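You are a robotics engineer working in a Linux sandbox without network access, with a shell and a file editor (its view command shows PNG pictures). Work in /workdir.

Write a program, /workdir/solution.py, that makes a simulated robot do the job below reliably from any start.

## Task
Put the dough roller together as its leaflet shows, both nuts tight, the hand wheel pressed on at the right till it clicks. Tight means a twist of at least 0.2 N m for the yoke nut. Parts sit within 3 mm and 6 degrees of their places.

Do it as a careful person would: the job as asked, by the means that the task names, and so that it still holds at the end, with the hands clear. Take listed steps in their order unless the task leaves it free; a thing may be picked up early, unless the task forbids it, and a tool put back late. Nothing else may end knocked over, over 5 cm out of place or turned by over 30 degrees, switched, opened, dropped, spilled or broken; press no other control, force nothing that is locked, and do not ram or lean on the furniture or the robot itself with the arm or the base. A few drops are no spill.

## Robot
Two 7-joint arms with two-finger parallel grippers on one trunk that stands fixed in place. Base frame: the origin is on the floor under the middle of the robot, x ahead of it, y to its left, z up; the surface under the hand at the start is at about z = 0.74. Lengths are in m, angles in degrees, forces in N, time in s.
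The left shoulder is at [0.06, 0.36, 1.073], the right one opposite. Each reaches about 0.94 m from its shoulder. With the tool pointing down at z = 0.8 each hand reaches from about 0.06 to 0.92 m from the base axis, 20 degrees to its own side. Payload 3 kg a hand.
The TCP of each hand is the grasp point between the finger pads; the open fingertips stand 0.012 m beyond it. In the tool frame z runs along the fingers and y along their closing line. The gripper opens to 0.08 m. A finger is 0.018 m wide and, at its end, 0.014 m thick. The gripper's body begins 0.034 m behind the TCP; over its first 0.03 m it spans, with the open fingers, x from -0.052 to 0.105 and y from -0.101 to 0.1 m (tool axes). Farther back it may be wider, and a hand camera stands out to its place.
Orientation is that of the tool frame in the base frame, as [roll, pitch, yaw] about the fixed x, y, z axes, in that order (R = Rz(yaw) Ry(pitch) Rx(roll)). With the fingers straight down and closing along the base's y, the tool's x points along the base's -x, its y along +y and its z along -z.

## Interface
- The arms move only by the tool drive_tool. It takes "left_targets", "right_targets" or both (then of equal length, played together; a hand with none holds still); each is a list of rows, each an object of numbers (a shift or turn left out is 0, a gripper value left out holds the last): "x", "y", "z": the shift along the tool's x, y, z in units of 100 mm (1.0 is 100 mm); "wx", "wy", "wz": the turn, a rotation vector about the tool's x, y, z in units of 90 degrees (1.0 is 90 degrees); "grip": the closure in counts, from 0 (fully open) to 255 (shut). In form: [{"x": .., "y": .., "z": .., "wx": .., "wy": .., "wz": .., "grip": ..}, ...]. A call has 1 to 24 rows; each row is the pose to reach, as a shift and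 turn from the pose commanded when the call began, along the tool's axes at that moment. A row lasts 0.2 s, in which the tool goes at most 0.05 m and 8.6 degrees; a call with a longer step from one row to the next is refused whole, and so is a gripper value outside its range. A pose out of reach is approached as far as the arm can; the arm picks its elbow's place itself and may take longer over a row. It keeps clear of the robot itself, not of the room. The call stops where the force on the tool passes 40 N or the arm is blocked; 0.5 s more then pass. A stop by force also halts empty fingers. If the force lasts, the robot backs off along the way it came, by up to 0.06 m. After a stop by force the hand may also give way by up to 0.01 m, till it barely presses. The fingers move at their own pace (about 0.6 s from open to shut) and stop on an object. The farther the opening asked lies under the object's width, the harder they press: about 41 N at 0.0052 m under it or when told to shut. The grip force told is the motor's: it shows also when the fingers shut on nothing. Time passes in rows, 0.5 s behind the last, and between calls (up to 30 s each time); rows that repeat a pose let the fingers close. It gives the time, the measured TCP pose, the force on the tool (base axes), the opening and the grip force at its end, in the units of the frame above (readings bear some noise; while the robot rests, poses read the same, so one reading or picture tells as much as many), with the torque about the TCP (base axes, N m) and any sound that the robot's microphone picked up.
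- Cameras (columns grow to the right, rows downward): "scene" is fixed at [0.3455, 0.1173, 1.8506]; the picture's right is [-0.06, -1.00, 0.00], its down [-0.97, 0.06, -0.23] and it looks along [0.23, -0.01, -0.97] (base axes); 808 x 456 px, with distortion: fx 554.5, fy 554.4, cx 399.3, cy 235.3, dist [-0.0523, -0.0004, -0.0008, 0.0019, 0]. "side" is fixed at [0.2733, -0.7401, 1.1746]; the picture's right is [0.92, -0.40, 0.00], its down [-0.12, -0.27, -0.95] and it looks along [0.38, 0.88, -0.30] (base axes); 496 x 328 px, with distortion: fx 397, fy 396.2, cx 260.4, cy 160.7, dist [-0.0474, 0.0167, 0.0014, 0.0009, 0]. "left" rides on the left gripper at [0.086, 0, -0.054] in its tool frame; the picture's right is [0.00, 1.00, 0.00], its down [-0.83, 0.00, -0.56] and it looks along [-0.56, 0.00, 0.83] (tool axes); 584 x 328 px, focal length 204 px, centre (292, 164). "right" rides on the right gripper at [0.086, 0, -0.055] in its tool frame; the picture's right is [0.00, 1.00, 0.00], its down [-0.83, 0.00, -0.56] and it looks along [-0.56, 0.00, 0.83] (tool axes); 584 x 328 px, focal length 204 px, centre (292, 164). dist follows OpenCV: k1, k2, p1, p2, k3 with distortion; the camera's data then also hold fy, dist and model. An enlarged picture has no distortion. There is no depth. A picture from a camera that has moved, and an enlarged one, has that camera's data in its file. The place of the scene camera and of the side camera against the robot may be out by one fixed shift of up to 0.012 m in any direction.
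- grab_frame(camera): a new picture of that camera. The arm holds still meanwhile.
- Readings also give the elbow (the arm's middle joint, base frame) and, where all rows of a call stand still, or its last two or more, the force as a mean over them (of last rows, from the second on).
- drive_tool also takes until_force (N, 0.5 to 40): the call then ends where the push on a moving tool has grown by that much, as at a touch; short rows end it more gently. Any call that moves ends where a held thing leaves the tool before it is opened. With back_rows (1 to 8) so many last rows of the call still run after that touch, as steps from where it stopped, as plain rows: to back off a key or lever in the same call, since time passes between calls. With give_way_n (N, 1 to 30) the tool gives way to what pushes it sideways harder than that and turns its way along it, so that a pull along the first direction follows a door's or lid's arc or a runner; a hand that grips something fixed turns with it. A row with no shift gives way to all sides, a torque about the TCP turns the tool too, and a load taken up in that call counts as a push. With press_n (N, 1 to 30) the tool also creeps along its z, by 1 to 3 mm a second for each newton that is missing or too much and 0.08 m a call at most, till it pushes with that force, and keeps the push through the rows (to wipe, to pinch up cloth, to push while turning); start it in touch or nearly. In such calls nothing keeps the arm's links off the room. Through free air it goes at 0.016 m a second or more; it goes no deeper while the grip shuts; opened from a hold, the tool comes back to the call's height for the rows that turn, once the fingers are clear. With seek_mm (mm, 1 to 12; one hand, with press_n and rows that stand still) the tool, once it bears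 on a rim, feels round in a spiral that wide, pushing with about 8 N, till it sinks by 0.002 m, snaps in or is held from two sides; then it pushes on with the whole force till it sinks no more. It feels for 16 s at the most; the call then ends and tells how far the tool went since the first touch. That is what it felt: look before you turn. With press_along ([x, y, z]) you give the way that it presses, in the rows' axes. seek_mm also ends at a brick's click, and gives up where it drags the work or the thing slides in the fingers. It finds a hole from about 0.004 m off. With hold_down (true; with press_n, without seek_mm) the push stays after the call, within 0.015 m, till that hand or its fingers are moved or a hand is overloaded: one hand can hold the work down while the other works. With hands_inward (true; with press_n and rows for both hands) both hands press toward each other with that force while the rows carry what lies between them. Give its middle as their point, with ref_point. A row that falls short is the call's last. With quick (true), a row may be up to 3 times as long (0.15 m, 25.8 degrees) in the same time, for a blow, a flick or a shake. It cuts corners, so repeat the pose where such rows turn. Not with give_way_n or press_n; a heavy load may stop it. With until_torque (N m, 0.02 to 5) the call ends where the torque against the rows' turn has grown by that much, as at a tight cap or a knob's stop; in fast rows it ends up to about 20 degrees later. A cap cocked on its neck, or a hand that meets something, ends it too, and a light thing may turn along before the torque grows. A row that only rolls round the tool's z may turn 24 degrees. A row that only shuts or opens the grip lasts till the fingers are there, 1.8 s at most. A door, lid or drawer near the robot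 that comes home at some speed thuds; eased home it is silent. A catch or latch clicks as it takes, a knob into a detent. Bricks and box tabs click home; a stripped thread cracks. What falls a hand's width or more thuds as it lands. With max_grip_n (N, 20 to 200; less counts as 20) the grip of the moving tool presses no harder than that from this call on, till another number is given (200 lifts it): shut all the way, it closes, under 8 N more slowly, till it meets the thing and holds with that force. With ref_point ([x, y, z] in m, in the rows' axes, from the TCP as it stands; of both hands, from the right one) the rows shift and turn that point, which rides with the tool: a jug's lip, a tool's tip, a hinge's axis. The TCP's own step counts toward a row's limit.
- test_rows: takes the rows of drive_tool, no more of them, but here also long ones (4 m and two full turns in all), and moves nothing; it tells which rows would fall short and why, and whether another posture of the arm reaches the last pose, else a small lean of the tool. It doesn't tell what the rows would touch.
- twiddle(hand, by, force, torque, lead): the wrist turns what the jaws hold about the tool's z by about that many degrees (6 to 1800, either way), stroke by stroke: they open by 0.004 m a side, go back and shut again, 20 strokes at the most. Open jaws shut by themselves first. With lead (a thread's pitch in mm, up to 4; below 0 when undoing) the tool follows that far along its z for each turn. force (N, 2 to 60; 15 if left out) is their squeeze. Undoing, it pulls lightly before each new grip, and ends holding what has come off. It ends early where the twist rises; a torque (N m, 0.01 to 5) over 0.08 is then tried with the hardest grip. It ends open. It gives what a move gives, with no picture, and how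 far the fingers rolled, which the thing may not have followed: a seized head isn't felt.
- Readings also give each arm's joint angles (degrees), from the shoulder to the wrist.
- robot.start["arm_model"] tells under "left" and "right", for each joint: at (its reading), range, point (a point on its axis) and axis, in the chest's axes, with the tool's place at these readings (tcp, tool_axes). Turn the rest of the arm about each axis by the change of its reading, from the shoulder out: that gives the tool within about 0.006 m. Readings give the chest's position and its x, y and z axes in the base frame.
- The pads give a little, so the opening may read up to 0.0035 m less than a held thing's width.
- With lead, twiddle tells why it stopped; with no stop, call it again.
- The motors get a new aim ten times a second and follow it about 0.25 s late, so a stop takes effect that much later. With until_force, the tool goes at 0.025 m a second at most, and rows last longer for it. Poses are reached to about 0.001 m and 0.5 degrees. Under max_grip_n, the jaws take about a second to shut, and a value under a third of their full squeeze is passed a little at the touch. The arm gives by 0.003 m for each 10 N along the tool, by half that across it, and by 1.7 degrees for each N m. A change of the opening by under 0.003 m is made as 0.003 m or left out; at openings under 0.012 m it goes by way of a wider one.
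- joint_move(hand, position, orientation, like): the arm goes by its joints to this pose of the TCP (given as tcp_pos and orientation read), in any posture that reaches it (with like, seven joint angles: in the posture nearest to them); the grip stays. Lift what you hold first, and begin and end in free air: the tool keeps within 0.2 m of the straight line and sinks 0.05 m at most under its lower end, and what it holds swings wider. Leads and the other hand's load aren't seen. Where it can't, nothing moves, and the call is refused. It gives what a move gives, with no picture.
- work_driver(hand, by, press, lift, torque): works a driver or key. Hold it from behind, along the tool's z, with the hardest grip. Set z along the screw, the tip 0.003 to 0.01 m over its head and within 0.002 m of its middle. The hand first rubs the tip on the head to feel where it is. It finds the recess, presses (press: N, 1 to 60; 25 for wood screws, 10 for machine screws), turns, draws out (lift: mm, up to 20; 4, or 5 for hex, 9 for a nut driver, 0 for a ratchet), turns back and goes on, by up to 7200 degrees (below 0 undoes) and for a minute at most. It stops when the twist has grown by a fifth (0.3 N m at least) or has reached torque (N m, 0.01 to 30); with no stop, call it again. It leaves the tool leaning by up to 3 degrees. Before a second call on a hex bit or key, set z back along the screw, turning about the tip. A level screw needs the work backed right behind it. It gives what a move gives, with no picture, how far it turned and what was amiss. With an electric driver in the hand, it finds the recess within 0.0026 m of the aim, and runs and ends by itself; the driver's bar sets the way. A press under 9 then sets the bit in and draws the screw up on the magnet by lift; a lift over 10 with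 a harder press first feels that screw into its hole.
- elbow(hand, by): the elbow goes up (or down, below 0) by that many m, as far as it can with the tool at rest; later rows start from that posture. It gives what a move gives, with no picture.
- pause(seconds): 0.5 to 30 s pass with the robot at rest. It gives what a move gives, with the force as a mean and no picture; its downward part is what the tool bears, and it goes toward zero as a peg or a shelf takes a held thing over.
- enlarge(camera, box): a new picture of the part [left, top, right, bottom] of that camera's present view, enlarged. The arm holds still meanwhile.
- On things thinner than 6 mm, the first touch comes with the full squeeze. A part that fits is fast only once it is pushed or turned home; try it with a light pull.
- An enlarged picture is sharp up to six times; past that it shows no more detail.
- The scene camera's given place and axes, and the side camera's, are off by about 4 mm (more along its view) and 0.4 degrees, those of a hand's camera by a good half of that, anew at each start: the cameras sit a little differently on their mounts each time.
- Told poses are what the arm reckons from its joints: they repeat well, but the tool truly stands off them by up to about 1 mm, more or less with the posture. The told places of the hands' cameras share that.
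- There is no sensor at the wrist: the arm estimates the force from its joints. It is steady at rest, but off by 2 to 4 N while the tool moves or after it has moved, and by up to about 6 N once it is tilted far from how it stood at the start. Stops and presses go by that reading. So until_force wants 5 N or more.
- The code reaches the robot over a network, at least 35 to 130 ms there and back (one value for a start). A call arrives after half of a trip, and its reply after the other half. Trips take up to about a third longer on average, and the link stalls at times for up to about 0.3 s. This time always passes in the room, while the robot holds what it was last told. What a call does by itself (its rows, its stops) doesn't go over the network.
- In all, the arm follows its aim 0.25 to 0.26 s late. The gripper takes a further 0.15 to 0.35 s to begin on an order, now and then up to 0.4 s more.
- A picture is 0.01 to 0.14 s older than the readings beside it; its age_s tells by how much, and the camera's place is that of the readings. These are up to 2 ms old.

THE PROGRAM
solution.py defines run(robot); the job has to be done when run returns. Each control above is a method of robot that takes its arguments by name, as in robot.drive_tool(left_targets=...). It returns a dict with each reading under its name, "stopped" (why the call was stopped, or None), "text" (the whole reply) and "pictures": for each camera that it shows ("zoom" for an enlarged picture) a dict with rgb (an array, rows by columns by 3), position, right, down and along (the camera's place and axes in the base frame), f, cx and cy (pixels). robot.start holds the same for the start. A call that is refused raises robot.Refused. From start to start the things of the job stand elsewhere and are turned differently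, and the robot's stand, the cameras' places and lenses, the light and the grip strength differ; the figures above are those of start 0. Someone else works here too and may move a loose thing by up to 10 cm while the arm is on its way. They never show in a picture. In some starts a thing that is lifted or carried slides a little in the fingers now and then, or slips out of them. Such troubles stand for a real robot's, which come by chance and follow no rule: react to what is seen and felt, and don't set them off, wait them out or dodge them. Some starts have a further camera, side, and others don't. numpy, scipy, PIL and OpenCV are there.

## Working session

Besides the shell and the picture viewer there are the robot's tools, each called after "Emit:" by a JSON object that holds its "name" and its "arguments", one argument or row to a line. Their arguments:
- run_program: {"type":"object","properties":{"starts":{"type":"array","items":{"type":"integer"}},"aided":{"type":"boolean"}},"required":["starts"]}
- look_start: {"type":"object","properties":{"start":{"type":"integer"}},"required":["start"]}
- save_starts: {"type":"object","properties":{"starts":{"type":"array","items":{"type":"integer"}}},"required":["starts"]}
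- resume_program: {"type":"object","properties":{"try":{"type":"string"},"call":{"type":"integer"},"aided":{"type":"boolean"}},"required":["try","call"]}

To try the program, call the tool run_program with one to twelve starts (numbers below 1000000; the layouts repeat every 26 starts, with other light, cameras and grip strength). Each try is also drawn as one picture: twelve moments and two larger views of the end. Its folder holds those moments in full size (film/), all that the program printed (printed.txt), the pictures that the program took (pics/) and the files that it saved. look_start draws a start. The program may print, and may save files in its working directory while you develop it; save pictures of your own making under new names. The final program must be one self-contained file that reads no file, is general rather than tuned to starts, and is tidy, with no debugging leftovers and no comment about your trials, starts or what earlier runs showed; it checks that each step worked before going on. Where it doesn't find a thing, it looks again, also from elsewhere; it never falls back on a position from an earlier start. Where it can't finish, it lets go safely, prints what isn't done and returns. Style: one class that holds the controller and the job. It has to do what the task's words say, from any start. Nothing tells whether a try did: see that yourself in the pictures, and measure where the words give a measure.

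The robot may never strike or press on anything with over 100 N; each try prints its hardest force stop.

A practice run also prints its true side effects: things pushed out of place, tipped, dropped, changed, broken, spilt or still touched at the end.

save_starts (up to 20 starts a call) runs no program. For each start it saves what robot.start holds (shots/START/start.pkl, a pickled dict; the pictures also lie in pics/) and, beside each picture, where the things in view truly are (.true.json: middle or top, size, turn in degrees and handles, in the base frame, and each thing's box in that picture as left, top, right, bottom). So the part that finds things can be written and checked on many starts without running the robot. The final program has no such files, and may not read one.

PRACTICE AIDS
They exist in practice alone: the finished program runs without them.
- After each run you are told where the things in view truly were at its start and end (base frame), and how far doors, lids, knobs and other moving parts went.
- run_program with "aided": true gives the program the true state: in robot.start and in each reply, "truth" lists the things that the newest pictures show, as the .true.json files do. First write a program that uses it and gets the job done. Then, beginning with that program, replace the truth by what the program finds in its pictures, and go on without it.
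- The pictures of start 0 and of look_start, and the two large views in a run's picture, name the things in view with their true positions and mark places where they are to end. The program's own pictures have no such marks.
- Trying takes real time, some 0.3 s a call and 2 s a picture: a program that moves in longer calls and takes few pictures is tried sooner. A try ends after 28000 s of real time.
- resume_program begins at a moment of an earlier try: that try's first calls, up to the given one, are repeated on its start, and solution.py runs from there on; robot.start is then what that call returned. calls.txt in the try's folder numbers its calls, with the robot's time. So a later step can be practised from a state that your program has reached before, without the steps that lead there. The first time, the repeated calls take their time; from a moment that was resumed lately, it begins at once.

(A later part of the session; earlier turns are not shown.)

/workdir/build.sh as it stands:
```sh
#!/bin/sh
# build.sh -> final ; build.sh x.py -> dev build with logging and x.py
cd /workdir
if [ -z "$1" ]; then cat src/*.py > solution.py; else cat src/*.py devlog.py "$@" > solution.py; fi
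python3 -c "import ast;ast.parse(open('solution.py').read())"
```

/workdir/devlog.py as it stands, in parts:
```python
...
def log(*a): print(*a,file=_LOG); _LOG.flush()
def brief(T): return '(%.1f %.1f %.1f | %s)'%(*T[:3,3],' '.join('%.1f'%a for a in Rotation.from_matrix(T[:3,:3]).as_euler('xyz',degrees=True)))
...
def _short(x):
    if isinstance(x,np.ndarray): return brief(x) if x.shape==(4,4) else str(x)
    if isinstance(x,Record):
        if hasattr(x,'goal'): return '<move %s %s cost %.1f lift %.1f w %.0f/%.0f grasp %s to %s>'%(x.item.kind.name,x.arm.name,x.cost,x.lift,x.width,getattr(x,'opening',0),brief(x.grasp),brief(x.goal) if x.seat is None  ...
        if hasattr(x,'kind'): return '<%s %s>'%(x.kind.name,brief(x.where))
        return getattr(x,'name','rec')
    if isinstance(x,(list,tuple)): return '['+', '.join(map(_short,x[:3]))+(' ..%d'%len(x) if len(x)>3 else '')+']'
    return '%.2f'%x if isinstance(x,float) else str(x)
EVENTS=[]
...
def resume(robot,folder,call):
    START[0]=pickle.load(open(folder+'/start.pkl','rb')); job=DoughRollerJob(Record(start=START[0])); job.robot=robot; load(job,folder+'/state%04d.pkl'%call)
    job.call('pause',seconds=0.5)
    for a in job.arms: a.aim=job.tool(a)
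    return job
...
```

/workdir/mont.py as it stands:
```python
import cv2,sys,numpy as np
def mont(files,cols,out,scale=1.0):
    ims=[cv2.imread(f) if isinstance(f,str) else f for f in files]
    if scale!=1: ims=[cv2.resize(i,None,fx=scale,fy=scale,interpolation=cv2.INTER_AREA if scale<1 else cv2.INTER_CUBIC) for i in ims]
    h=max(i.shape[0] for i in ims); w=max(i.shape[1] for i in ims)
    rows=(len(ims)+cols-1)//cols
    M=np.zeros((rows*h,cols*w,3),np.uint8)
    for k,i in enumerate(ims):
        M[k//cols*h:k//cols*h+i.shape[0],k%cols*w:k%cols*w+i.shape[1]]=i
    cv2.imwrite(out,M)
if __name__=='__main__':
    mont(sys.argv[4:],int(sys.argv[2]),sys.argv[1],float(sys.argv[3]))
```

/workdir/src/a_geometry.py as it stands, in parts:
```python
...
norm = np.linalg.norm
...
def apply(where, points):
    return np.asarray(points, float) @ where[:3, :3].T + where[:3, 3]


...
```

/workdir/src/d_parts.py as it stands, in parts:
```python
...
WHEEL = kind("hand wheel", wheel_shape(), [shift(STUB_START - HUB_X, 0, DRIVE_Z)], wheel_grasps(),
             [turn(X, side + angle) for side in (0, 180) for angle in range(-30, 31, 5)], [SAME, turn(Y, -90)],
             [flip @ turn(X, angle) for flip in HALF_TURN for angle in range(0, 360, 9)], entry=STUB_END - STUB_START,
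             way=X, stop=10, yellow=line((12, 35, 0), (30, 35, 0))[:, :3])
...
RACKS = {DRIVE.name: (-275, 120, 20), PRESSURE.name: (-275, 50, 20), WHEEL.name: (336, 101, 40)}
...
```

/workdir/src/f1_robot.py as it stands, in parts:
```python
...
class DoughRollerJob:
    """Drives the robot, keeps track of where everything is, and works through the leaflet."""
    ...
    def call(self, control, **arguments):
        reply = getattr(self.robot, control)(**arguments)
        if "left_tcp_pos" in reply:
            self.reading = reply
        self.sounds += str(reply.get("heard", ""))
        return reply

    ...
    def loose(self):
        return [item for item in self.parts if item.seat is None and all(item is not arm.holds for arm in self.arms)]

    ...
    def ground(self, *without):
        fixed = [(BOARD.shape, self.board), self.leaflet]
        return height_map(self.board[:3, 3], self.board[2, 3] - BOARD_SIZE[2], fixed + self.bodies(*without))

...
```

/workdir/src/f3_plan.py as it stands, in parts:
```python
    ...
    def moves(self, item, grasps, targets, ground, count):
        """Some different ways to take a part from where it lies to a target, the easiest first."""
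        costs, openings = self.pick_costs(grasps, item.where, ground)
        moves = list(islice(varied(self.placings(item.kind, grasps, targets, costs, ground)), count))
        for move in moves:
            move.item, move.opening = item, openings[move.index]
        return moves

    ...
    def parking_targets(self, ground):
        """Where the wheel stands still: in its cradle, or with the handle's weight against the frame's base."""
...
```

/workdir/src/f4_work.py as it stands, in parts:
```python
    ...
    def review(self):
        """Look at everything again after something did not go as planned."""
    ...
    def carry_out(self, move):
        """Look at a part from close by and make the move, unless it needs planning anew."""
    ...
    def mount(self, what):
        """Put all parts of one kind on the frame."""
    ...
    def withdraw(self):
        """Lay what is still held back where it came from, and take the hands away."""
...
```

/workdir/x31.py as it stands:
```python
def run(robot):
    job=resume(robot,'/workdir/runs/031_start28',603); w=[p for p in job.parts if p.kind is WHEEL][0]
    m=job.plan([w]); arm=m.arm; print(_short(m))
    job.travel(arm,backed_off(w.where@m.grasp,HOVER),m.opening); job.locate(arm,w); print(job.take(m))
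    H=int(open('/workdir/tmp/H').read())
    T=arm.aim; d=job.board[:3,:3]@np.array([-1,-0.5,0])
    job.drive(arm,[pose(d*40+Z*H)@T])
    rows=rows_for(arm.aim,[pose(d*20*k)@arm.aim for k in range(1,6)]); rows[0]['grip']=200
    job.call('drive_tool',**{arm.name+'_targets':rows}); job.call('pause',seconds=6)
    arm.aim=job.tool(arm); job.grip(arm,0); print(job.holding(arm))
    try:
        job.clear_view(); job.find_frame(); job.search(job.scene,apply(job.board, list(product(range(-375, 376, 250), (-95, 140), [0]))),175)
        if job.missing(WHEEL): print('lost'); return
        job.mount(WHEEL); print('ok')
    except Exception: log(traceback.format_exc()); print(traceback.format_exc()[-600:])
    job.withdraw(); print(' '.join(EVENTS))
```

```bash
cd /workdir; grep -v "^ *\. " runs/039_start28/log.txt | cut -c1-230 | sed -n 20,140p
```

```text
> locate #648 t1015 right <hand wheel (616.9 -152.0 764.1 | -90.8 -90.0 0.0)>
   fit010 p649 hand wheel 0.54/145 (618.8 -152.4 763.2 | 135.5 -89.8 132.3) d [-0.96  1.92 -0.45 -1.41 -0.13 -0.12] n4
   fit011 p649 hand wheel 0.56/147 (618.7 -152.4 763.1 | 143.4 -89.8 124.5) d [-0.09 -0.14  0.07  0.06  0.01  0.03] n3
   rec012 p649 hand wheel 0.56/147 (618.6 -152.3 763.1 | 141.3 -89.9 126.6)
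> plan #649 t1015 [<hand wheel (618.7 -152.4 763.1 | 143.4 -89.8 124.5)>]
< plan <move hand wheel right cost 9.7 lift 0.0 w 11/27 grasp (24.6 37.1 -3.7 | 34.2 -27.3 -17.4) to S(101.8 0.0 66.7 | 160.0 0.0 0.0)> cpu 0.6
> locate #661 t1042 right <hand wheel (618.7 -152.4 763.1 | 143.4 -89.8 124.5)>
   fit013 p662 hand wheel 0.63/150 (617.5 -151.6 764.2 | 44.5 -88.9 -136.1) d [ 1.12 -1.15  0.68  0.5   0.89 -0.65] n4
   fit014 p662 hand wheel 0.65/156 (617.6 -151.7 764.6 | 44.1 -88.1 -135.1) d [ 0.47  0.11 -0.03  0.6   0.64 -0.59] n3
   rec015 p662 hand wheel 0.66/155 (617.6 -151.7 764.5 | 101.0 -89.7 166.7)
> take #662 t1042
   feel left 0.3 [0.16 0.29 0.07] wrist err [ 0. -0. -0.] [-0. -0. -0.] bend 79 str 625 Q right [5.2, 53.2, -0.3, 86.5, 53.6, 79.5, 35.1]
   feel left 0.2 [-0.11  0.09  0.1 ] wrist err [1. 1. 1.] [-0.  1.  1.] bend 80 str 619 Q right [6.5, 49.4, -1.9, 88.3, 53.9, 81.0, 36.5]
> insert #666 t1052
    ! 667 test_rows right  right hand would fall short: row 23, 24 (row 23: the arm is stretched; short by 0.005 m and 5.0 degrees; no clear posture reaches the last pose from here; it does with the tool turned by [17.0, -20.0,
 < travel FAILED cpu 0.2 right (682.0 26.0 948.2 | -168.5 31.5 2.3)
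< insert FAILED cpu 0.2
> review #667 t1052
 > find_frame #667 t1052
    fit016 p673 frame 0.19/-9 (418.4 77.3 752.5 | -0.2 0.0 0.0) d [-2.01  3.56  0.01  0.    0.   -0.24] n1
    fit017 p673 frame 0.03/-31 (420.8 69.7 752.5 | 0.2 -0.0 -179.7) d [ 1.13  2.62 -0.01  0.    0.    0.07] n1
    fit018 p674 frame 0.69/111 (529.9 69.3 752.5 | -0.2 0.0 -3.7) d [-0.03  0.04  0.    0.    0.   -0.  ] n1
    fit019 p674 frame 0.65/105 (529.9 69.4 752.5 | 0.2 -0.0 176.2) d [ 0.03 -0.13  0.   -0.   -0.   -0.05] n1
 > find_parts #674 t1060
  > search #674 t1060
> plan_held #682 t1060 <move hand wheel right cost 9.7 lift 0.0 w 11/27 grasp (24.6 37.1 -3.7 | 34.2 -27.3 -17.4) to S(101.8 0.0 66.7 | 160.0 0.0 0.0)> 0
< plan_held <move hand wheel right cost 7.8 lift 0.0 w 12/27 grasp (24.8 37.1 -3.6 | 34.2 -27.3 -17.4) to S(101.8 0.0 66.7 | 160.0 0.0 0.0)> cpu 5.6
> insert #682 t1060
    ! 683 test_rows right  right hand would fall short: row 23, 24 (row 23: the arm is stretched; short by 0.009 m and 3.0 degrees; no clear posture reaches the last pose from here; it does with the tool turned by [26.0, 1.0, -
 < travel FAILED cpu 0.1 right (682.0 26.0 948.2 | -168.5 31.5 2.3)
< insert FAILED cpu 0.1
> review #683 t1060
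 > find_frame #683 t1060
    fit020 p685 frame 0.04/-32 (426.4 72.5 752.5 | -0.2 0.0 -2.1) d [ 0.3  -4.29 -0.02 -0.   -0.01  1.6 ] n1
    fit021 p685 frame 0.02/-21 (419.8 70.1 752.5 | 0.2 -0.0 180.0) d [ 2.11  2.18 -0.01 -0.   -0.   -0.32] n1
    fit022 p686 frame 0.70/111 (529.9 69.3 752.5 | -0.2 0.0 -3.7) d [ 0.   -0.01 -0.   -0.   -0.    0.01] n1
    fit023 p686 frame 0.66/105 (529.9 69.4 752.5 | 0.2 -0.0 176.2) d [-0.   -0.07  0.   -0.   -0.   -0.04] n1
 > find_parts #686 t1060
  > search #686 t1060
> plan_held #694 t1060 <move hand wheel right cost 7.8 lift 0.0 w 12/27 grasp (24.8 37.1 -3.6 | 34.2 -27.3 -17.4) to S(101.8 0.0 66.7 | 160.0 0.0 0.0)> 1
< plan_held <move hand wheel right cost 1.2 lift 0.0 w 12/27 grasp (24.8 37.1 -3.6 | 34.2 -27.3 -17.4) to (642.5 -265.5 794.3 | 165.0 0.0 -90.3)> cpu 5.4
> set_down #694 t1060
   fit024 p700 hand wheel 0.18/1 (642.6 -265.0 837.7 | 165.6 -2.8 -89.3) d [-0.28 -0.64  1.99  0.65  3.07 -0.12] n1
   fit025 p700 hand wheel 0.39/67 (642.1 -264.8 835.9 | 163.2 -3.4 -89.7) d [-0.44 -0.56  3.83 -1.73  3.51  0.49] n36
   feel left 2.0 [-0.29  1.86 -0.5 ] wrist err [1. 1. 1.] [0. 2. 1.] bend 35 str 463 Q right [-0.7, 27.0, 3.2, 127.0, 78.9, 33.5, -163.1]
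 > locate #703 t1091 right <hand wheel (642.6 -267.4 792.6 | 164.9 -0.4 -90.2)>
    fit026 p704 hand wheel 0.47/119 (645.5 -268.6 791.3 | 160.4 -0.5 -89.8) d [ 1.16 -3.13  0.52 -4.5   0.27 -0.37] n4
    fit027 p704 hand wheel 0.49/122 (645.6 -268.3 791.1 | 160.4 -0.7 -89.9) d [-0.25 -0.15  0.12 -0.04  0.09  0.15] n3
    rec028 p704 hand wheel 0.34/60 (648.4 -262.4 789.9 | -22.8 -1.8 84.7)
> plan #704 t1091 [<hand wheel (645.6 -268.3 791.1 | 160.4 -0.7 -89.9)>]
< plan <move hand wheel right cost 0.1 lift 0.0 w 11/27 grasp (22.7 36.3 -4.8 | 15.1 -7.7 -2.1) to S(101.8 0.0 66.7 | 165.0 0.0 0.0)> cpu 1.8
> locate #709 t1104 right <hand wheel (645.6 -268.3 791.1 | 160.4 -0.7 -89.9)>
   fit029 p710 hand wheel 0.53/117 (645.6 -267.9 791.2 | 160.3 -0.5 -90.6) d [-0.43 -0.01 -0.05 -0.06 -0.38  0.6 ] n4
   fit030 p710 hand wheel 0.53/117 (645.6 -267.9 791.2 | 160.3 -0.5 -90.6) d [ 0.   -0.   -0.   -0.02 -0.01  0.  ] n3
   rec031 p710 hand wheel 0.53/117 (645.6 -268.0 791.3 | 160.4 -0.5 -90.6)
> take #710 t1104
   feel left 0.4 [-0.28 -0.34 -0.01] wrist err [2. 7. 1.] [-6.  8.  2.] bend 34 str 488 Q right [14.6, 28.6, -8.3, 121.5, 21.3, 35.6, -99.7]
   feel left 0.7 [ 0.34 -0.58  0.2 ] wrist err [1. 6. 0.] [-6.  7.  1.] bend 38 str 485 Q right [15.1, 24.7, -9.1, 122.3, 19.5, 38.6, -98.0]
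> insert #714 t1119
 > sight #717 t1123
    fit032 p718 hand wheel 0.44/87 (659.7 60.1 932.3 | 164.4 0.4 -3.0) d [-0.08  0.51 -0.26 -0.28 -0.12 -0.96] n1
    fit033 p718 hand wheel 0.44/88 (659.8 60.1 932.3 | 164.2 0.5 -2.9) d [ 0.01  0.53 -0.28 -0.46 -0.19 -1.06] n36
    fit034 p718 frame 0.49/185 (531.1 69.9 751.7 | -0.2 0.1 -4.1) d [ 1.18  0.63 -0.76  0.02  0.04 -0.37] n1
    fit035 p718 frame 0.47/181 (531.2 70.3 751.8 | -0.2 0.0 -4.6) d [ 1.3   1.12 -0.71  0.05  0.04 -0.86] n1
 < sight True cpu 2.1
   feel left 0.3 [-0.17 -0.16 -0.15] wrist err [ 1. -4. -0.] [ 6. -1. -1.] bend 61 str 663 Q right [26.4, 52.6, 6.7, 72.7, -0.6, 61.2, -144.0]
 > sight #720 t1131
    fit036 p721 hand wheel 0.50/113 (657.0 61.1 818.9 | 164.8 0.1 -4.0) d [ 0.24  0.14 -0.21 -0.12  0.13  0.03] n1
    fit037 p721 hand wheel 0.50/112 (657.1 61.1 818.9 | 164.7 0.2 -4.0) d [ 0.35  0.18 -0.24 -0.27  0.05 -0.02] n36
    fit038 p721 frame 0.39/37 (529.7 69.7 751.8 | -0.1 0.0 -3.7) d [-1.33 -0.23  0.08  0.03 -0.01  0.36] n1
    fit039 p721 frame 0.42/42 (529.6 69.2 751.7 | -0.2 0.1 -3.2) d [-1.37 -0.73 -0.02 -0.01 -0.    0.9 ] n1
 < sight True cpu 2.0
   feel left 0.6 [ 0.48 -0.27 -0.22] wrist err [ 1. -4. -0.] [ 6. -1. -1.] bend 59 str 651 Q right [26.7, 50.1, 7.0, 77.4, -0.8, 59.1, -143.7]
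   feel left 1.8 [-1.74  0.27  0.19] wrist err [ 2. -6.  0.] [ 7. -2. -0.] bend 57 str 642 Q right [26.7, 48.3, 7.2, 80.7, -0.8, 57.3, -143.1]
> press #725 t1136
< press FAILED cpu 0.1
> check_seat #737 t1148
   fit040 p738 frame 0.48/50 (529.3 69.0 751.6 | -0.1 0.1 -3.9) d [-0.35 -0.78 -0.22  0.    0.01 -0.2 ] n1
   fit041 p738 frame 0.47/53 (529.3 69.2 751.6 | -0.1 0.1 -4.2) d [-0.34 -0.59 -0.23  0.01  0.01 -0.46] n1
   fit042 p738 hand wheel 0.40/66 (632.1 60.5 817.6 | 164.9 -0.3 -5.3) d [ 1.28  1.33  1.    0.07 -0.05  1.39] n9
   fit043 p738 hand wheel 0.43/102 (632.2 60.5 817.7 | -140.4 -0.2 -5.4) d [ 0.07  0.05 -0.06 54.69 -0.05  0.08] n3
< check_seat [ 1.35 -1.58 -0.55] cpu 1.5
> push_hub #738 t1148
   feel left 1.5 [0.05 0.82 1.28] wrist err [ 3.  4. -1.] [-2.  6.  1.] bend 72 str 654 Q left [19.6, 50.7, 7.1, 76.2, 1.8, 72.2, 20.3]
 > press #751 t1176
    ! 761 drive_tool left  heard: snap
> check_seat #762 t1185
   fit044 p763 frame 0.51/44 (526.9 68.2 751.0 | -0.1 0.1 -4.3) d [-2.41 -0.95 -0.63  0.03  0.05 -0.34] n1
   fit045 p763 frame 0.52/47 (526.8 68.1 751.4 | -0.1 0.1 -4.7) d [-2.45 -1.   -0.17  0.01  0.03 -0.78] n1
   fit046 p763 hand wheel 0.34/41 (627.7 61.3 817.1 | 164.9 0.2 -4.8) d [-0.83 -0.59  0.22  0.   -0.26  0.43] n9
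   fit047 p763 hand wheel 0.49/75 (627.6 61.6 817.1 | -141.4 0.2 -4.3) d [-0.15 -0.25 -0.01 53.7  -0.09 -0.52] n3
< check_seat [-0.99  0.75 -0.42] cpu 1.3
> withdraw #763 t1185
```

View /workdir/runs/039_start28/film.png

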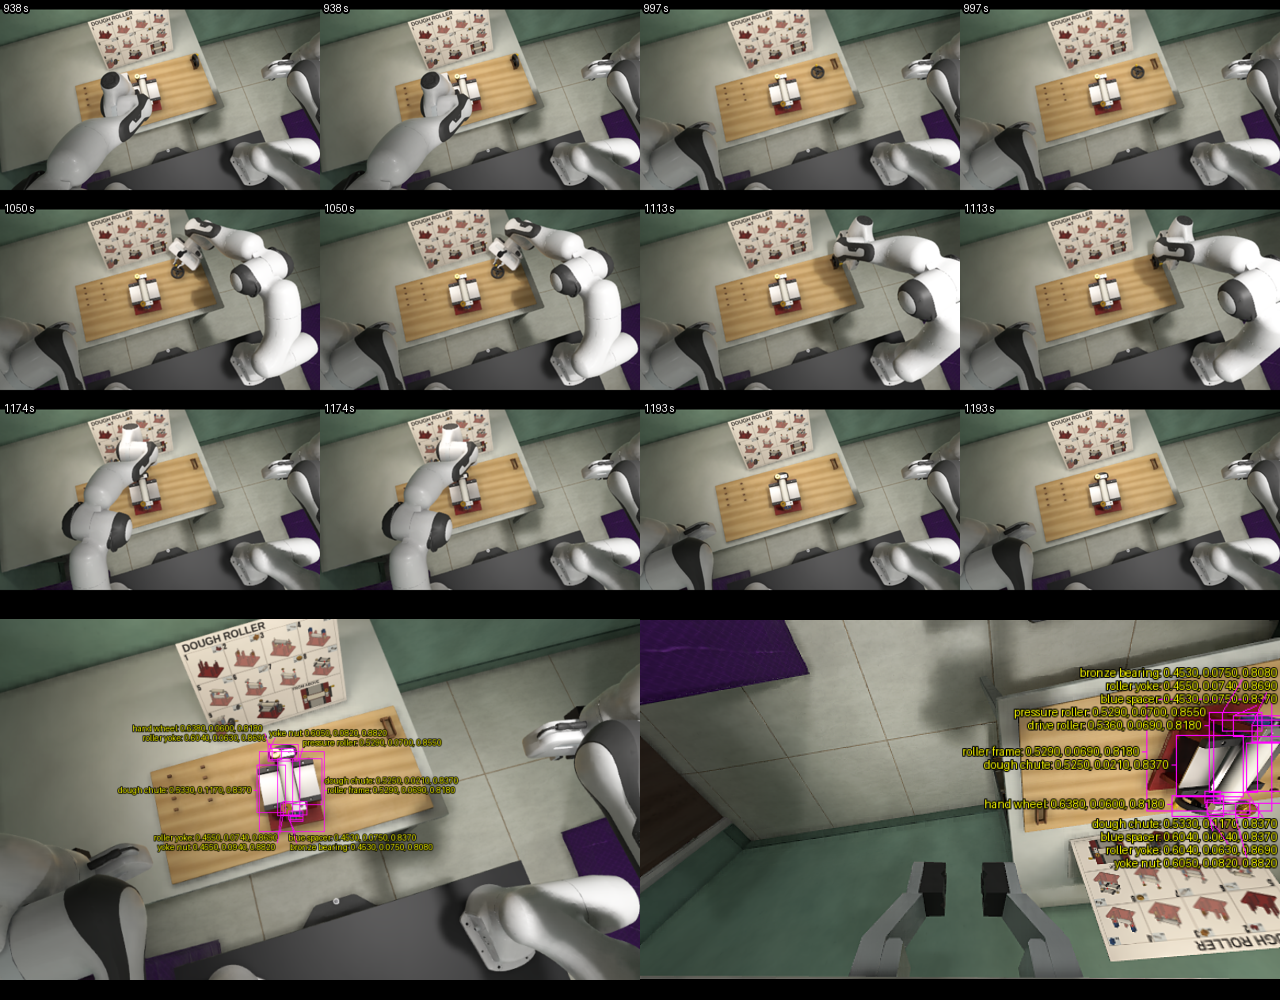

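```bash
cd /workdir; cat > lint.py <<'EOF'
import ast,re,glob
src=''.join(open(f).read() for f in sorted(glob.glob('src/*.py')))
for f in sorted(glob.glob('src/*.py')):
    for n,l in enumerate(open(f),1):
        if len(l.rstrip('\n'))>120: print(f,n,len(l)-1)
        if l.rstrip('\n')!=l.rstrip(): print(f,n,'trailing')
tree=ast.parse(src)
defs=set()
for node in ast.walk(tree):
    if isinstance(node,(ast.FunctionDef,ast.ClassDef)): defs.add(node.name)
    if isinstance(node,ast.ImportFrom): defs|={a.asname or a.name for a in node.names}
for node in tree.body:
    if isinstance(node,ast.Assign): defs|={n.id for t in node.targets for n in ast.walk(t) if isinstance(n,ast.Name)}
used={n.id for n in ast.walk(tree) if isinstance(n,ast.Name) and isinstance(n.ctx,ast.Load)}|{n.attr for n in ast.walk(tree) if isinstance(n,ast.Attribute)}
print('unused',sorted(defs-used))
top={n.name for n in tree.body if isinstance(n,ast.FunctionDef)}
for fn in ast.walk(tree):
    if isinstance(fn,ast.FunctionDef):
        st={n.id for n in ast.walk(fn) if isinstance(n,ast.Name) and isinstance(n.ctx,ast.Store)}|{a.arg for a in fn.args.args}
        ld={n.id for n in ast.walk(fn) if isinstance(n,ast.Name) and isinstance(n.ctx,ast.Load)}
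        if st-ld-{'_','self'}: print('unused local',fn.name,st-ld-{'_','self'})
        if st&top: print('shadow',fn.name,st&top)
print('no doc:',[fn.name for fn in ast.walk(tree) if isinstance(fn,ast.FunctionDef) and not ast.get_docstring(fn) and fn.end_lineno-fn.lineno>4])
print(src.count('\n'),'lines')
EOF
python3 lint.py
python3 - <<'EOF'
s=open('/workdir/x31.py').read()
s=s.replace("    try:\n","""    pt=DoughRollerJob.parking_targets
    def only_kerb(self,g):
        return [t for t in pt(self,g) if norm(t.poses[0][:2,3]-apply(self.board,RACKS[WHEEL.name])[:2])>20]
    DoughRollerJob.parking_targets=only_kerb
    try:
""")
open('/workdir/x32.py','w').write(s)
EOF
./build.sh x32.py
```

```text
src/c_vision.py 95 124
src/d_parts.py 15 124
src/d_parts.py 29 124
src/d_parts.py 59 122
src/d_parts.py 190 123
src/e_space.py 26 122
src/e_space.py 80 127
src/e_space.py 137 123
src/f1_robot.py 18 125
src/f1_robot.py 162 125
src/f1_robot.py 177 121
src/f2_find.py 56 123
src/f3_plan.py 23 124
src/f3_plan.py 30 124
src/f3_plan.py 70 124
src/f3_plan.py 81 134
src/f3_plan.py 83 124
src/f3_plan.py 125 122
src/f4_work.py 16 133
src/f4_work.py 128 124
src/f4_work.py 139 126
src/f4_work.py 235 124
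src/f4_work.py 350 139
unused ['__init__']
no doc: ['line', 'arc', 'roller_shape', 'chute_shape', 'block_grasps', '__init__', 'call', 'change_posture', 'run', 'surcharge']
1971 lines
```

Emit:
{"name": "resume_program", "arguments": {
  "try": "031_start28",
  "call": 603
}}

```text
start 28: the program ran to its end; ended at 1098 s after 102 calls; force stops 0; side effects: none; picture: runs/040_start28/film.png
truly, at the start (base frame, m): roller frame middle [0.531, 0.069, 0.818], turned -3.0 degrees; drive roller middle [0.665, 0.336, 0.772], turned 0.0 degrees; pressure roller middle [0.595, 0.345, 0.772], turned 0.0 degrees; bronze bearing middle [0.616, 0.196, 0.763], turned 28.0 degrees; blue spacer middle [0.523, 0.403, 0.77], turned -27.0 degrees; roller yoke middle [0.553, -0.271, 0.758], turned 132.0 degrees; dough chute middle [0.413, 0.24, 0.759], turned 85.0 degrees; bronze bearing middle [0.415, 0.439, 0.763], turned 0.0 degrees; blue spacer middle [0.396, 0.013, 0.77], turned -137.0 degrees; roller yoke middle [0.47, -0.262, 0.758], turned -44.0 degrees; dough chute middle [0.389, -0.202, 0.759], turned -92.0 degrees; yoke nut middle [0.518, -0.091, 0.759], turned 103.0 degrees; yoke nut middle [0.493, -0.18, 0.759], turned 111.0 degrees; hand wheel middle [0.646, -0.276, 0.792], turned 180.0 degrees; lid finial middle [0.84, 0.217, 1.386], turned -90.0 degrees; dough roller board middle [0.545, 0.07, 0.755], turned -90.0 degrees
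truly, at the end (base frame, m): roller frame middle [0.529, 0.068, 0.818], turned -5.0 degrees; drive roller middle [0.536, 0.068, 0.818], turned 85.0 degrees; pressure roller middle [0.529, 0.069, 0.855], turned -95.0 degrees; blue spacer middle [0.454, 0.075, 0.837], turned 175.0 degrees; roller yoke middle [0.455, 0.074, 0.869], turned -5.0 degrees; dough chute middle [0.533, 0.116, 0.837], turned 176.0 degrees; bronze bearing middle [0.454, 0.075, 0.808], turned 175.0 degrees; blue spacer middle [0.604, 0.063, 0.837], turned -4.0 degrees; roller yoke middle [0.604, 0.062, 0.869], turned 176.0 degrees; dough chute middle [0.525, 0.021, 0.837], turned 176.0 degrees; yoke nut middle [0.456, 0.094, 0.882], turned 79.0 degrees; yoke nut middle [0.605, 0.082, 0.882], turned 7.0 degrees; hand wheel middle [0.638, 0.06, 0.818], turned -95.0 degrees
<move hand wheel right cost 0.7 lift 0.0 w 11/27 grasp (23.4 35.0 4.8 | 180.0 -16.0 180.0) to S(101.8 0.0 66.7 | 25.0 0.0 0.0)>
True
False
ok
press#675
```

```bash
cd /workdir; grep -v "^ *\. " runs/040_start28/log.txt | grep -v "fit0\|rec0\|feel" | cut -c1-230 | sed -n 8,60p
```

```text
< plan <move hand wheel right cost 5.3 lift 0.0 w 11/27 grasp (24.0 36.2 -4.4 | 16.3 -23.1 -6.6) to S(101.8 0.0 66.7 | 175.0 0.0 0.0)> cpu 0.6
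> locate #646 t1011 right <hand wheel (613.5 -135.4 764.1 | -81.1 -90.0 0.0)>
> take #647 t1011
> insert #651 t1022
 > sight #658 t1033
 < sight True cpu 1.9
 > sight #661 t1041
 < sight True cpu 2.0
> press #666 t1047
< press FAILED cpu 0.1
> check_seat #677 t1058
< check_seat [ 1.8  -0.83 -0.81] cpu 1.7
> push_hub #678 t1058
 > press #691 t1082
    ! 700 drive_tool left  heard: snap
> check_seat #701 t1091
< check_seat [-1.19  1.   -0.35] cpu 1.2
> withdraw #702 t1091
```

```bash
cd /workdir; cat > x33.py <<'EOF'
def run(robot):
    job=resume(robot,'/workdir/runs/031_start28',603); w=[p for p in job.parts if p.kind is WHEEL][0]
    g=job.ground(w)
    ts=[t for t in job.parking_targets(g) if norm(t.poses[0][:2,3]-apply(job.board,RACKS[WHEEL.name])[:2])>20]
    print(len(ts))
    try:
        m=next(filter(job.workable,job.moves(w,WHEEL.grasps,ts,g,8))); print(_short(m))
        print(job.carry_out(m), brief(w.where)); job.call('pause',seconds=5)
        job.review(); print([_short(p) for p in job.loose()])
        job.mount(WHEEL); print('ok')
    except Exception: log(traceback.format_exc()); print(traceback.format_exc()[-600:])
    job.withdraw(); print(' '.join(EVENTS))
EOF
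./build.sh x33.py
```

```text
(no output)
```

Emit:
{"name": "resume_program", "arguments": {
  "try": "031_start28",
  "call": 603
}}

```text
start 28: the program ran to its end; ended at 1064 s after 76 calls; force stops 0; side effects: none; picture: runs/041_start28/film.png
truly, at the start (base frame, m): roller frame middle [0.531, 0.069, 0.818], turned -3.0 degrees; drive roller middle [0.665, 0.336, 0.772], turned 0.0 degrees; pressure roller middle [0.595, 0.345, 0.772], turned 0.0 degrees; bronze bearing middle [0.616, 0.196, 0.763], turned 28.0 degrees; blue spacer middle [0.523, 0.403, 0.77], turned -27.0 degrees; roller yoke middle [0.553, -0.271, 0.758], turned 132.0 degrees; dough chute middle [0.413, 0.24, 0.759], turned 85.0 degrees; bronze bearing middle [0.415, 0.439, 0.763], turned 0.0 degrees; blue spacer middle [0.396, 0.013, 0.77], turned -137.0 degrees; roller yoke middle [0.47, -0.262, 0.758], turned -44.0 degrees; dough chute middle [0.389, -0.202, 0.759], turned -92.0 degrees; yoke nut middle [0.518, -0.091, 0.759], turned 103.0 degrees; yoke nut middle [0.493, -0.18, 0.759], turned 111.0 degrees; hand wheel middle [0.646, -0.276, 0.792], turned 180.0 degrees; lid finial middle [0.84, 0.217, 1.386], turned -90.0 degrees; dough roller board middle [0.545, 0.07, 0.755], turned -90.0 degrees
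truly, at the end (base frame, m): roller frame middle [0.53, 0.07, 0.818], turned -4.0 degrees; drive roller middle [0.538, 0.07, 0.819], turned 87.0 degrees; pressure roller middle [0.53, 0.07, 0.855], turned -94.0 degrees; blue spacer middle [0.455, 0.075, 0.837], turned 176.0 degrees; roller yoke middle [0.456, 0.074, 0.869], turned -4.0 degrees; dough chute middle [0.534, 0.118, 0.837], turned 177.0 degrees; bronze bearing middle [0.455, 0.075, 0.808], turned 176.0 degrees; blue spacer middle [0.605, 0.065, 0.837], turned -3.0 degrees; roller yoke middle [0.605, 0.065, 0.869], turned 177.0 degrees; dough chute middle [0.527, 0.022, 0.837], turned 177.0 degrees; yoke nut middle [0.456, 0.094, 0.882], turned 80.0 degrees; yoke nut middle [0.606, 0.084, 0.882], turned 8.0 degrees; hand wheel middle [0.64, 0.064, 0.819], turned 87.0 degrees
21
<move hand wheel right cost 1.1 lift 0.0 w 15/31 grasp (0.0 -12.7 37.8 | -180.0 0.0 -90.0) to (603.9 -42.3 792.9 | -0.2 0.0 -3.6)>
True (604.2 -40.9 791.5 | -1.6 -0.0 -3.7)
['<hand wheel (604.2 -40.9 791.5 | -1.6 -0.0 -3.7)>']
ok
review#642
```

```bash
cd /workdir; cp -r src tmp/src_before_tidy; cat t2.py; cat off.py; cat ed.py
```

```text
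from off import *
def plan_job(s):
    job=job_for(s,'tmp/layout%d.pkl'%s); job.make_way=lambda a:None; return job
def play(job,kinds=STEPS):
    out=[]
    for what in STEPS:
        for _ in what.seats:
            for k in range(10):
                items=[p for p in job.parts if p.kind is what and p.seat is None]
                move=job.plan(items) if what in kinds else None
                if move is None:
                    if what in kinds: out.append('FAIL '+' '.join('%s%s'%(i.kind.name,apply(inv(job.board),i.where[:3,3]).round()) for i in items))
                    items[0].seat=job.seat_targets(what)[0].seat
                    break
                item=move.item
                if move.seat is None: out.append('%s(%s %s %.0f m%.0f)'%('drag' if not move.grasps.lifts else 'rough' if move.grasps.play else 'relay',item.kind.name[:3],move.arm.name[0],move.cost,misturn(item.kind,item.where))); item.where=settled(item.kind,move.goal,job.board[2,3])
                else: out.append('%s:%s%.0f'%(what.name[:3],move.arm.name[0],move.cost)); item.seat=move.seat; break
            else: out.append('LOOP'); items[0].seat=job.seat_targets(what)[0].seat
    return out
if __name__=='__main__':
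  for s in map(int,sys.argv[1:]):
    t=time.time(); out=play(plan_job(s))
    print(s,'%.0fs'%(time.time()-t),' '.join(out),flush=True)
import glob,pickle,time,json,sys,os
for _f in sorted(glob.glob('/workdir/src/[a-e]*_*.py')): exec(compile(open(_f).read(),_f,'exec'))
exec(compile(''.join(open(f).read() for f in sorted(glob.glob('/workdir/src/f*.py'))),'job','exec'))
os.makedirs('/workdir/tmp',exist_ok=True); _cwd=os.getcwd(); os.chdir('/workdir/tmp')
exec(open('/workdir/devlog.py').read()); os.chdir(_cwd); QUIET[0]=1
sys.path.insert(0,'/workdir')
from mont import mont
KN={'roller frame':FRAME,'bronze bearing':BEARING,'drive roller':DRIVE,'blue spacer':SPACER,'pressure roller':PRESSURE,'roller yoke':YOKE,'yoke nut':NUT,'dough chute':CHUTE,'hand wheel':WHEEL}
K={k.name:k for k in [FRAME,*STEPS,LEAFLET]}
def job_for(s,state=None):
    job=DoughRollerJob(Record(start=pickle.load(open(f'/workdir/shots/{s}/start.pkl','rb'))))
    job.in_reach=lambda *a:True
    if state: load(job,state)
    return job
def folder(run): return glob.glob('/workdir/runs/%s'%run if 'start' in run else '/workdir/runs/%s_*'%run)[0]
def job_at(run,call):
    job=DoughRollerJob(Record(start=pickle.load(open(folder(run)+'/start.pkl','rb')))); job.in_reach=lambda *a:True; job.make_way=lambda a:None
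    load(job,folder(run)+'/state%04d.pkl'%call); return job
def pic(run,n):
    p=pickle.load(open(folder(run)+'/p%04d.pkl'%n,'rb')); rgb=cv2.imdecode(p['png'],1); h=p['hand']
    return Record(rgb=rgb,view=p['view'],f=p['f'],centre=p['centre'],fingers=[] if h is None else [(finger_shape(h[0]),h[1]),(HOUSING,h[1])],slopes=slopes(rgb),n=n)
def fitrec(run,n):
    d=pickle.load(open(folder(run)+'/fit%03d.pkl'%n,'rb'))
    return Record(pics=[pic(run,k) for k in d['pics']],what=K[d['what']],guesses=d['guesses'],slack=d['slack'],others=[(CHOCKS if n=='chocks' else K[n].shape,T) for n,T in d['others'] if n],where=d['where'])
short=_short
def sub(f,a,b):
    f='/workdir/'+f; s=open(f).read(); assert s.count(a)==1,(f,s.count(a),a); open(f,'w').write(s.replace(a,b,1))
def between(f,a,b,new):
    f='/workdir/'+f; s=open(f).read(); i=s.index(a); j=s.index(b,i+1) if b else len(s); open(f,'w').write(s[:i]+new+s[j:])
```

```bash
cd /workdir; export OMP_NUM_THREADS=1; (timeout 560 python3 t2.py 0 1 2 3 4 5 6 > tmp/base_t2_a.txt 2>&1 &) ; timeout 560 python3 t2.py 7 8 9 10 11 12 > tmp/base_t2_b.txt 2>&1; sleep 10; cat tmp/base_t2_*.txt
```

```text
0 19s bea:l4 rough(bea l 32 m90) relay(bea r 10 m90) bea:l5 dri:l1 spa:r0 spa:l1 pre:l0 yok:l0 yok:r1 nut:r0 nut:l0 chu:l0 chu:l1 han:r1
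1 54s bea:r4 bea:l4 drag(dri l 5 m0) drag(dri l 4 m0) relay(dri l 12 m0) dri:l0 spa:l0 spa:l3 pre:l3 yok:r1 yok:l1 nut:l0 nut:l0 chu:l0 chu:l1 han:r1
2 14s bea:l4 bea:l4 dri:l0 spa:l0 spa:r8 pre:l0 yok:r0 yok:r1 nut:l0 nut:l0 chu:l0 chu:l1 han:r1
3 26s bea:l4 rough(bea r 6 m0) bea:r4 drag(dri r 2 m0) dri:r3 spa:r0 relay(spa l 1 m0) spa:r0 pre:r5 yok:r1 yok:r2 nut:l0 nut:r2 chu:r1 chu:l1 han:r1
4 45s bea:l4 bea:l8 relay(spa l 1 m0) drag(dri l 6 m0) drag(dri l 5 m0) dri:l10 spa:l0 rough(spa l 33 m90) relay(spa r 3 m90) spa:r0 pre:l3 yok:r0 relay(yok l 2 m4) yok:r0 nut:r0 nut:r2 chu:l0 chu:l0 FAIL hand wheel[338. 103.  39.]
5 13s bea:l5 bea:l6 dri:l1 spa:l1 spa:l3 pre:l0 yok:l0 yok:l1 nut:l2 nut:l4 chu:l1 chu:l2 han:l0
6 16s bea:l8 relay(bea l 33 m90) relay(bea r 12 m90) bea:l6 dri:l0 spa:l0 spa:l5 pre:l0 yok:l2 yok:l4 nut:l2 nut:l3 chu:l1 chu:l1 han:l0
7 33s bea:l4 bea:l11 drag(dri l 2 m0) dri:l4 spa:l0 spa:r4 pre:l1 yok:l0 rough(yok r 5 m0) yok:r0 nut:l0 nut:l1 chu:l1 chu:r1 han:r1
8 20s bea:l4 bea:l4 dri:l1 spa:l1 spa:l3 pre:l0 relay(yok l 4 m0) yok:l0 relay(yok l 1 m0) yok:l0 nut:l1 nut:l2 chu:l1 chu:l1 han:l1
9 58s bea:l4 relay(bea l 32 m90) relay(bea l 7 m90) bea:r4 relay(pre l 2 m0) drag(dri l 6 m0) drag(dri l 7 m0) relay(dri l 13 m0) dri:l0 spa:l0 relay(spa l 2 m0) spa:l0 pre:l0 yok:r0 yok:l2 nut:l0 nut:l3 chu:l0 chu:r1 han:r1
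10 48s bea:l6 relay(bea l 4 m0) bea:r4 drag(dri l 5 m0) drag(dri l 4 m0) relay(dri l 11 m0) dri:l0 spa:l1 spa:l1 pre:l3 relay(yok r 1 m0) yok:l0 relay(yok l 1 m0) yok:l0 nut:l0 nut:l0 chu:l0 chu:r1 han:r1
11 16s bea:l6 relay(bea l 8 m90) bea:l4 dri:l0 spa:l0 spa:l1 pre:l0 yok:r0 yok:l0 nut:l0 nut:r0 chu:r0 chu:r1 han:r1
12 15s bea:l5 bea:l9 dri:l0 spa:l0 relay(spa l 5 m90) spa:l0 pre:l0 yok:l1 yok:l2 nut:l1 nut:l1 chu:l1 chu:l2 han:l0
```

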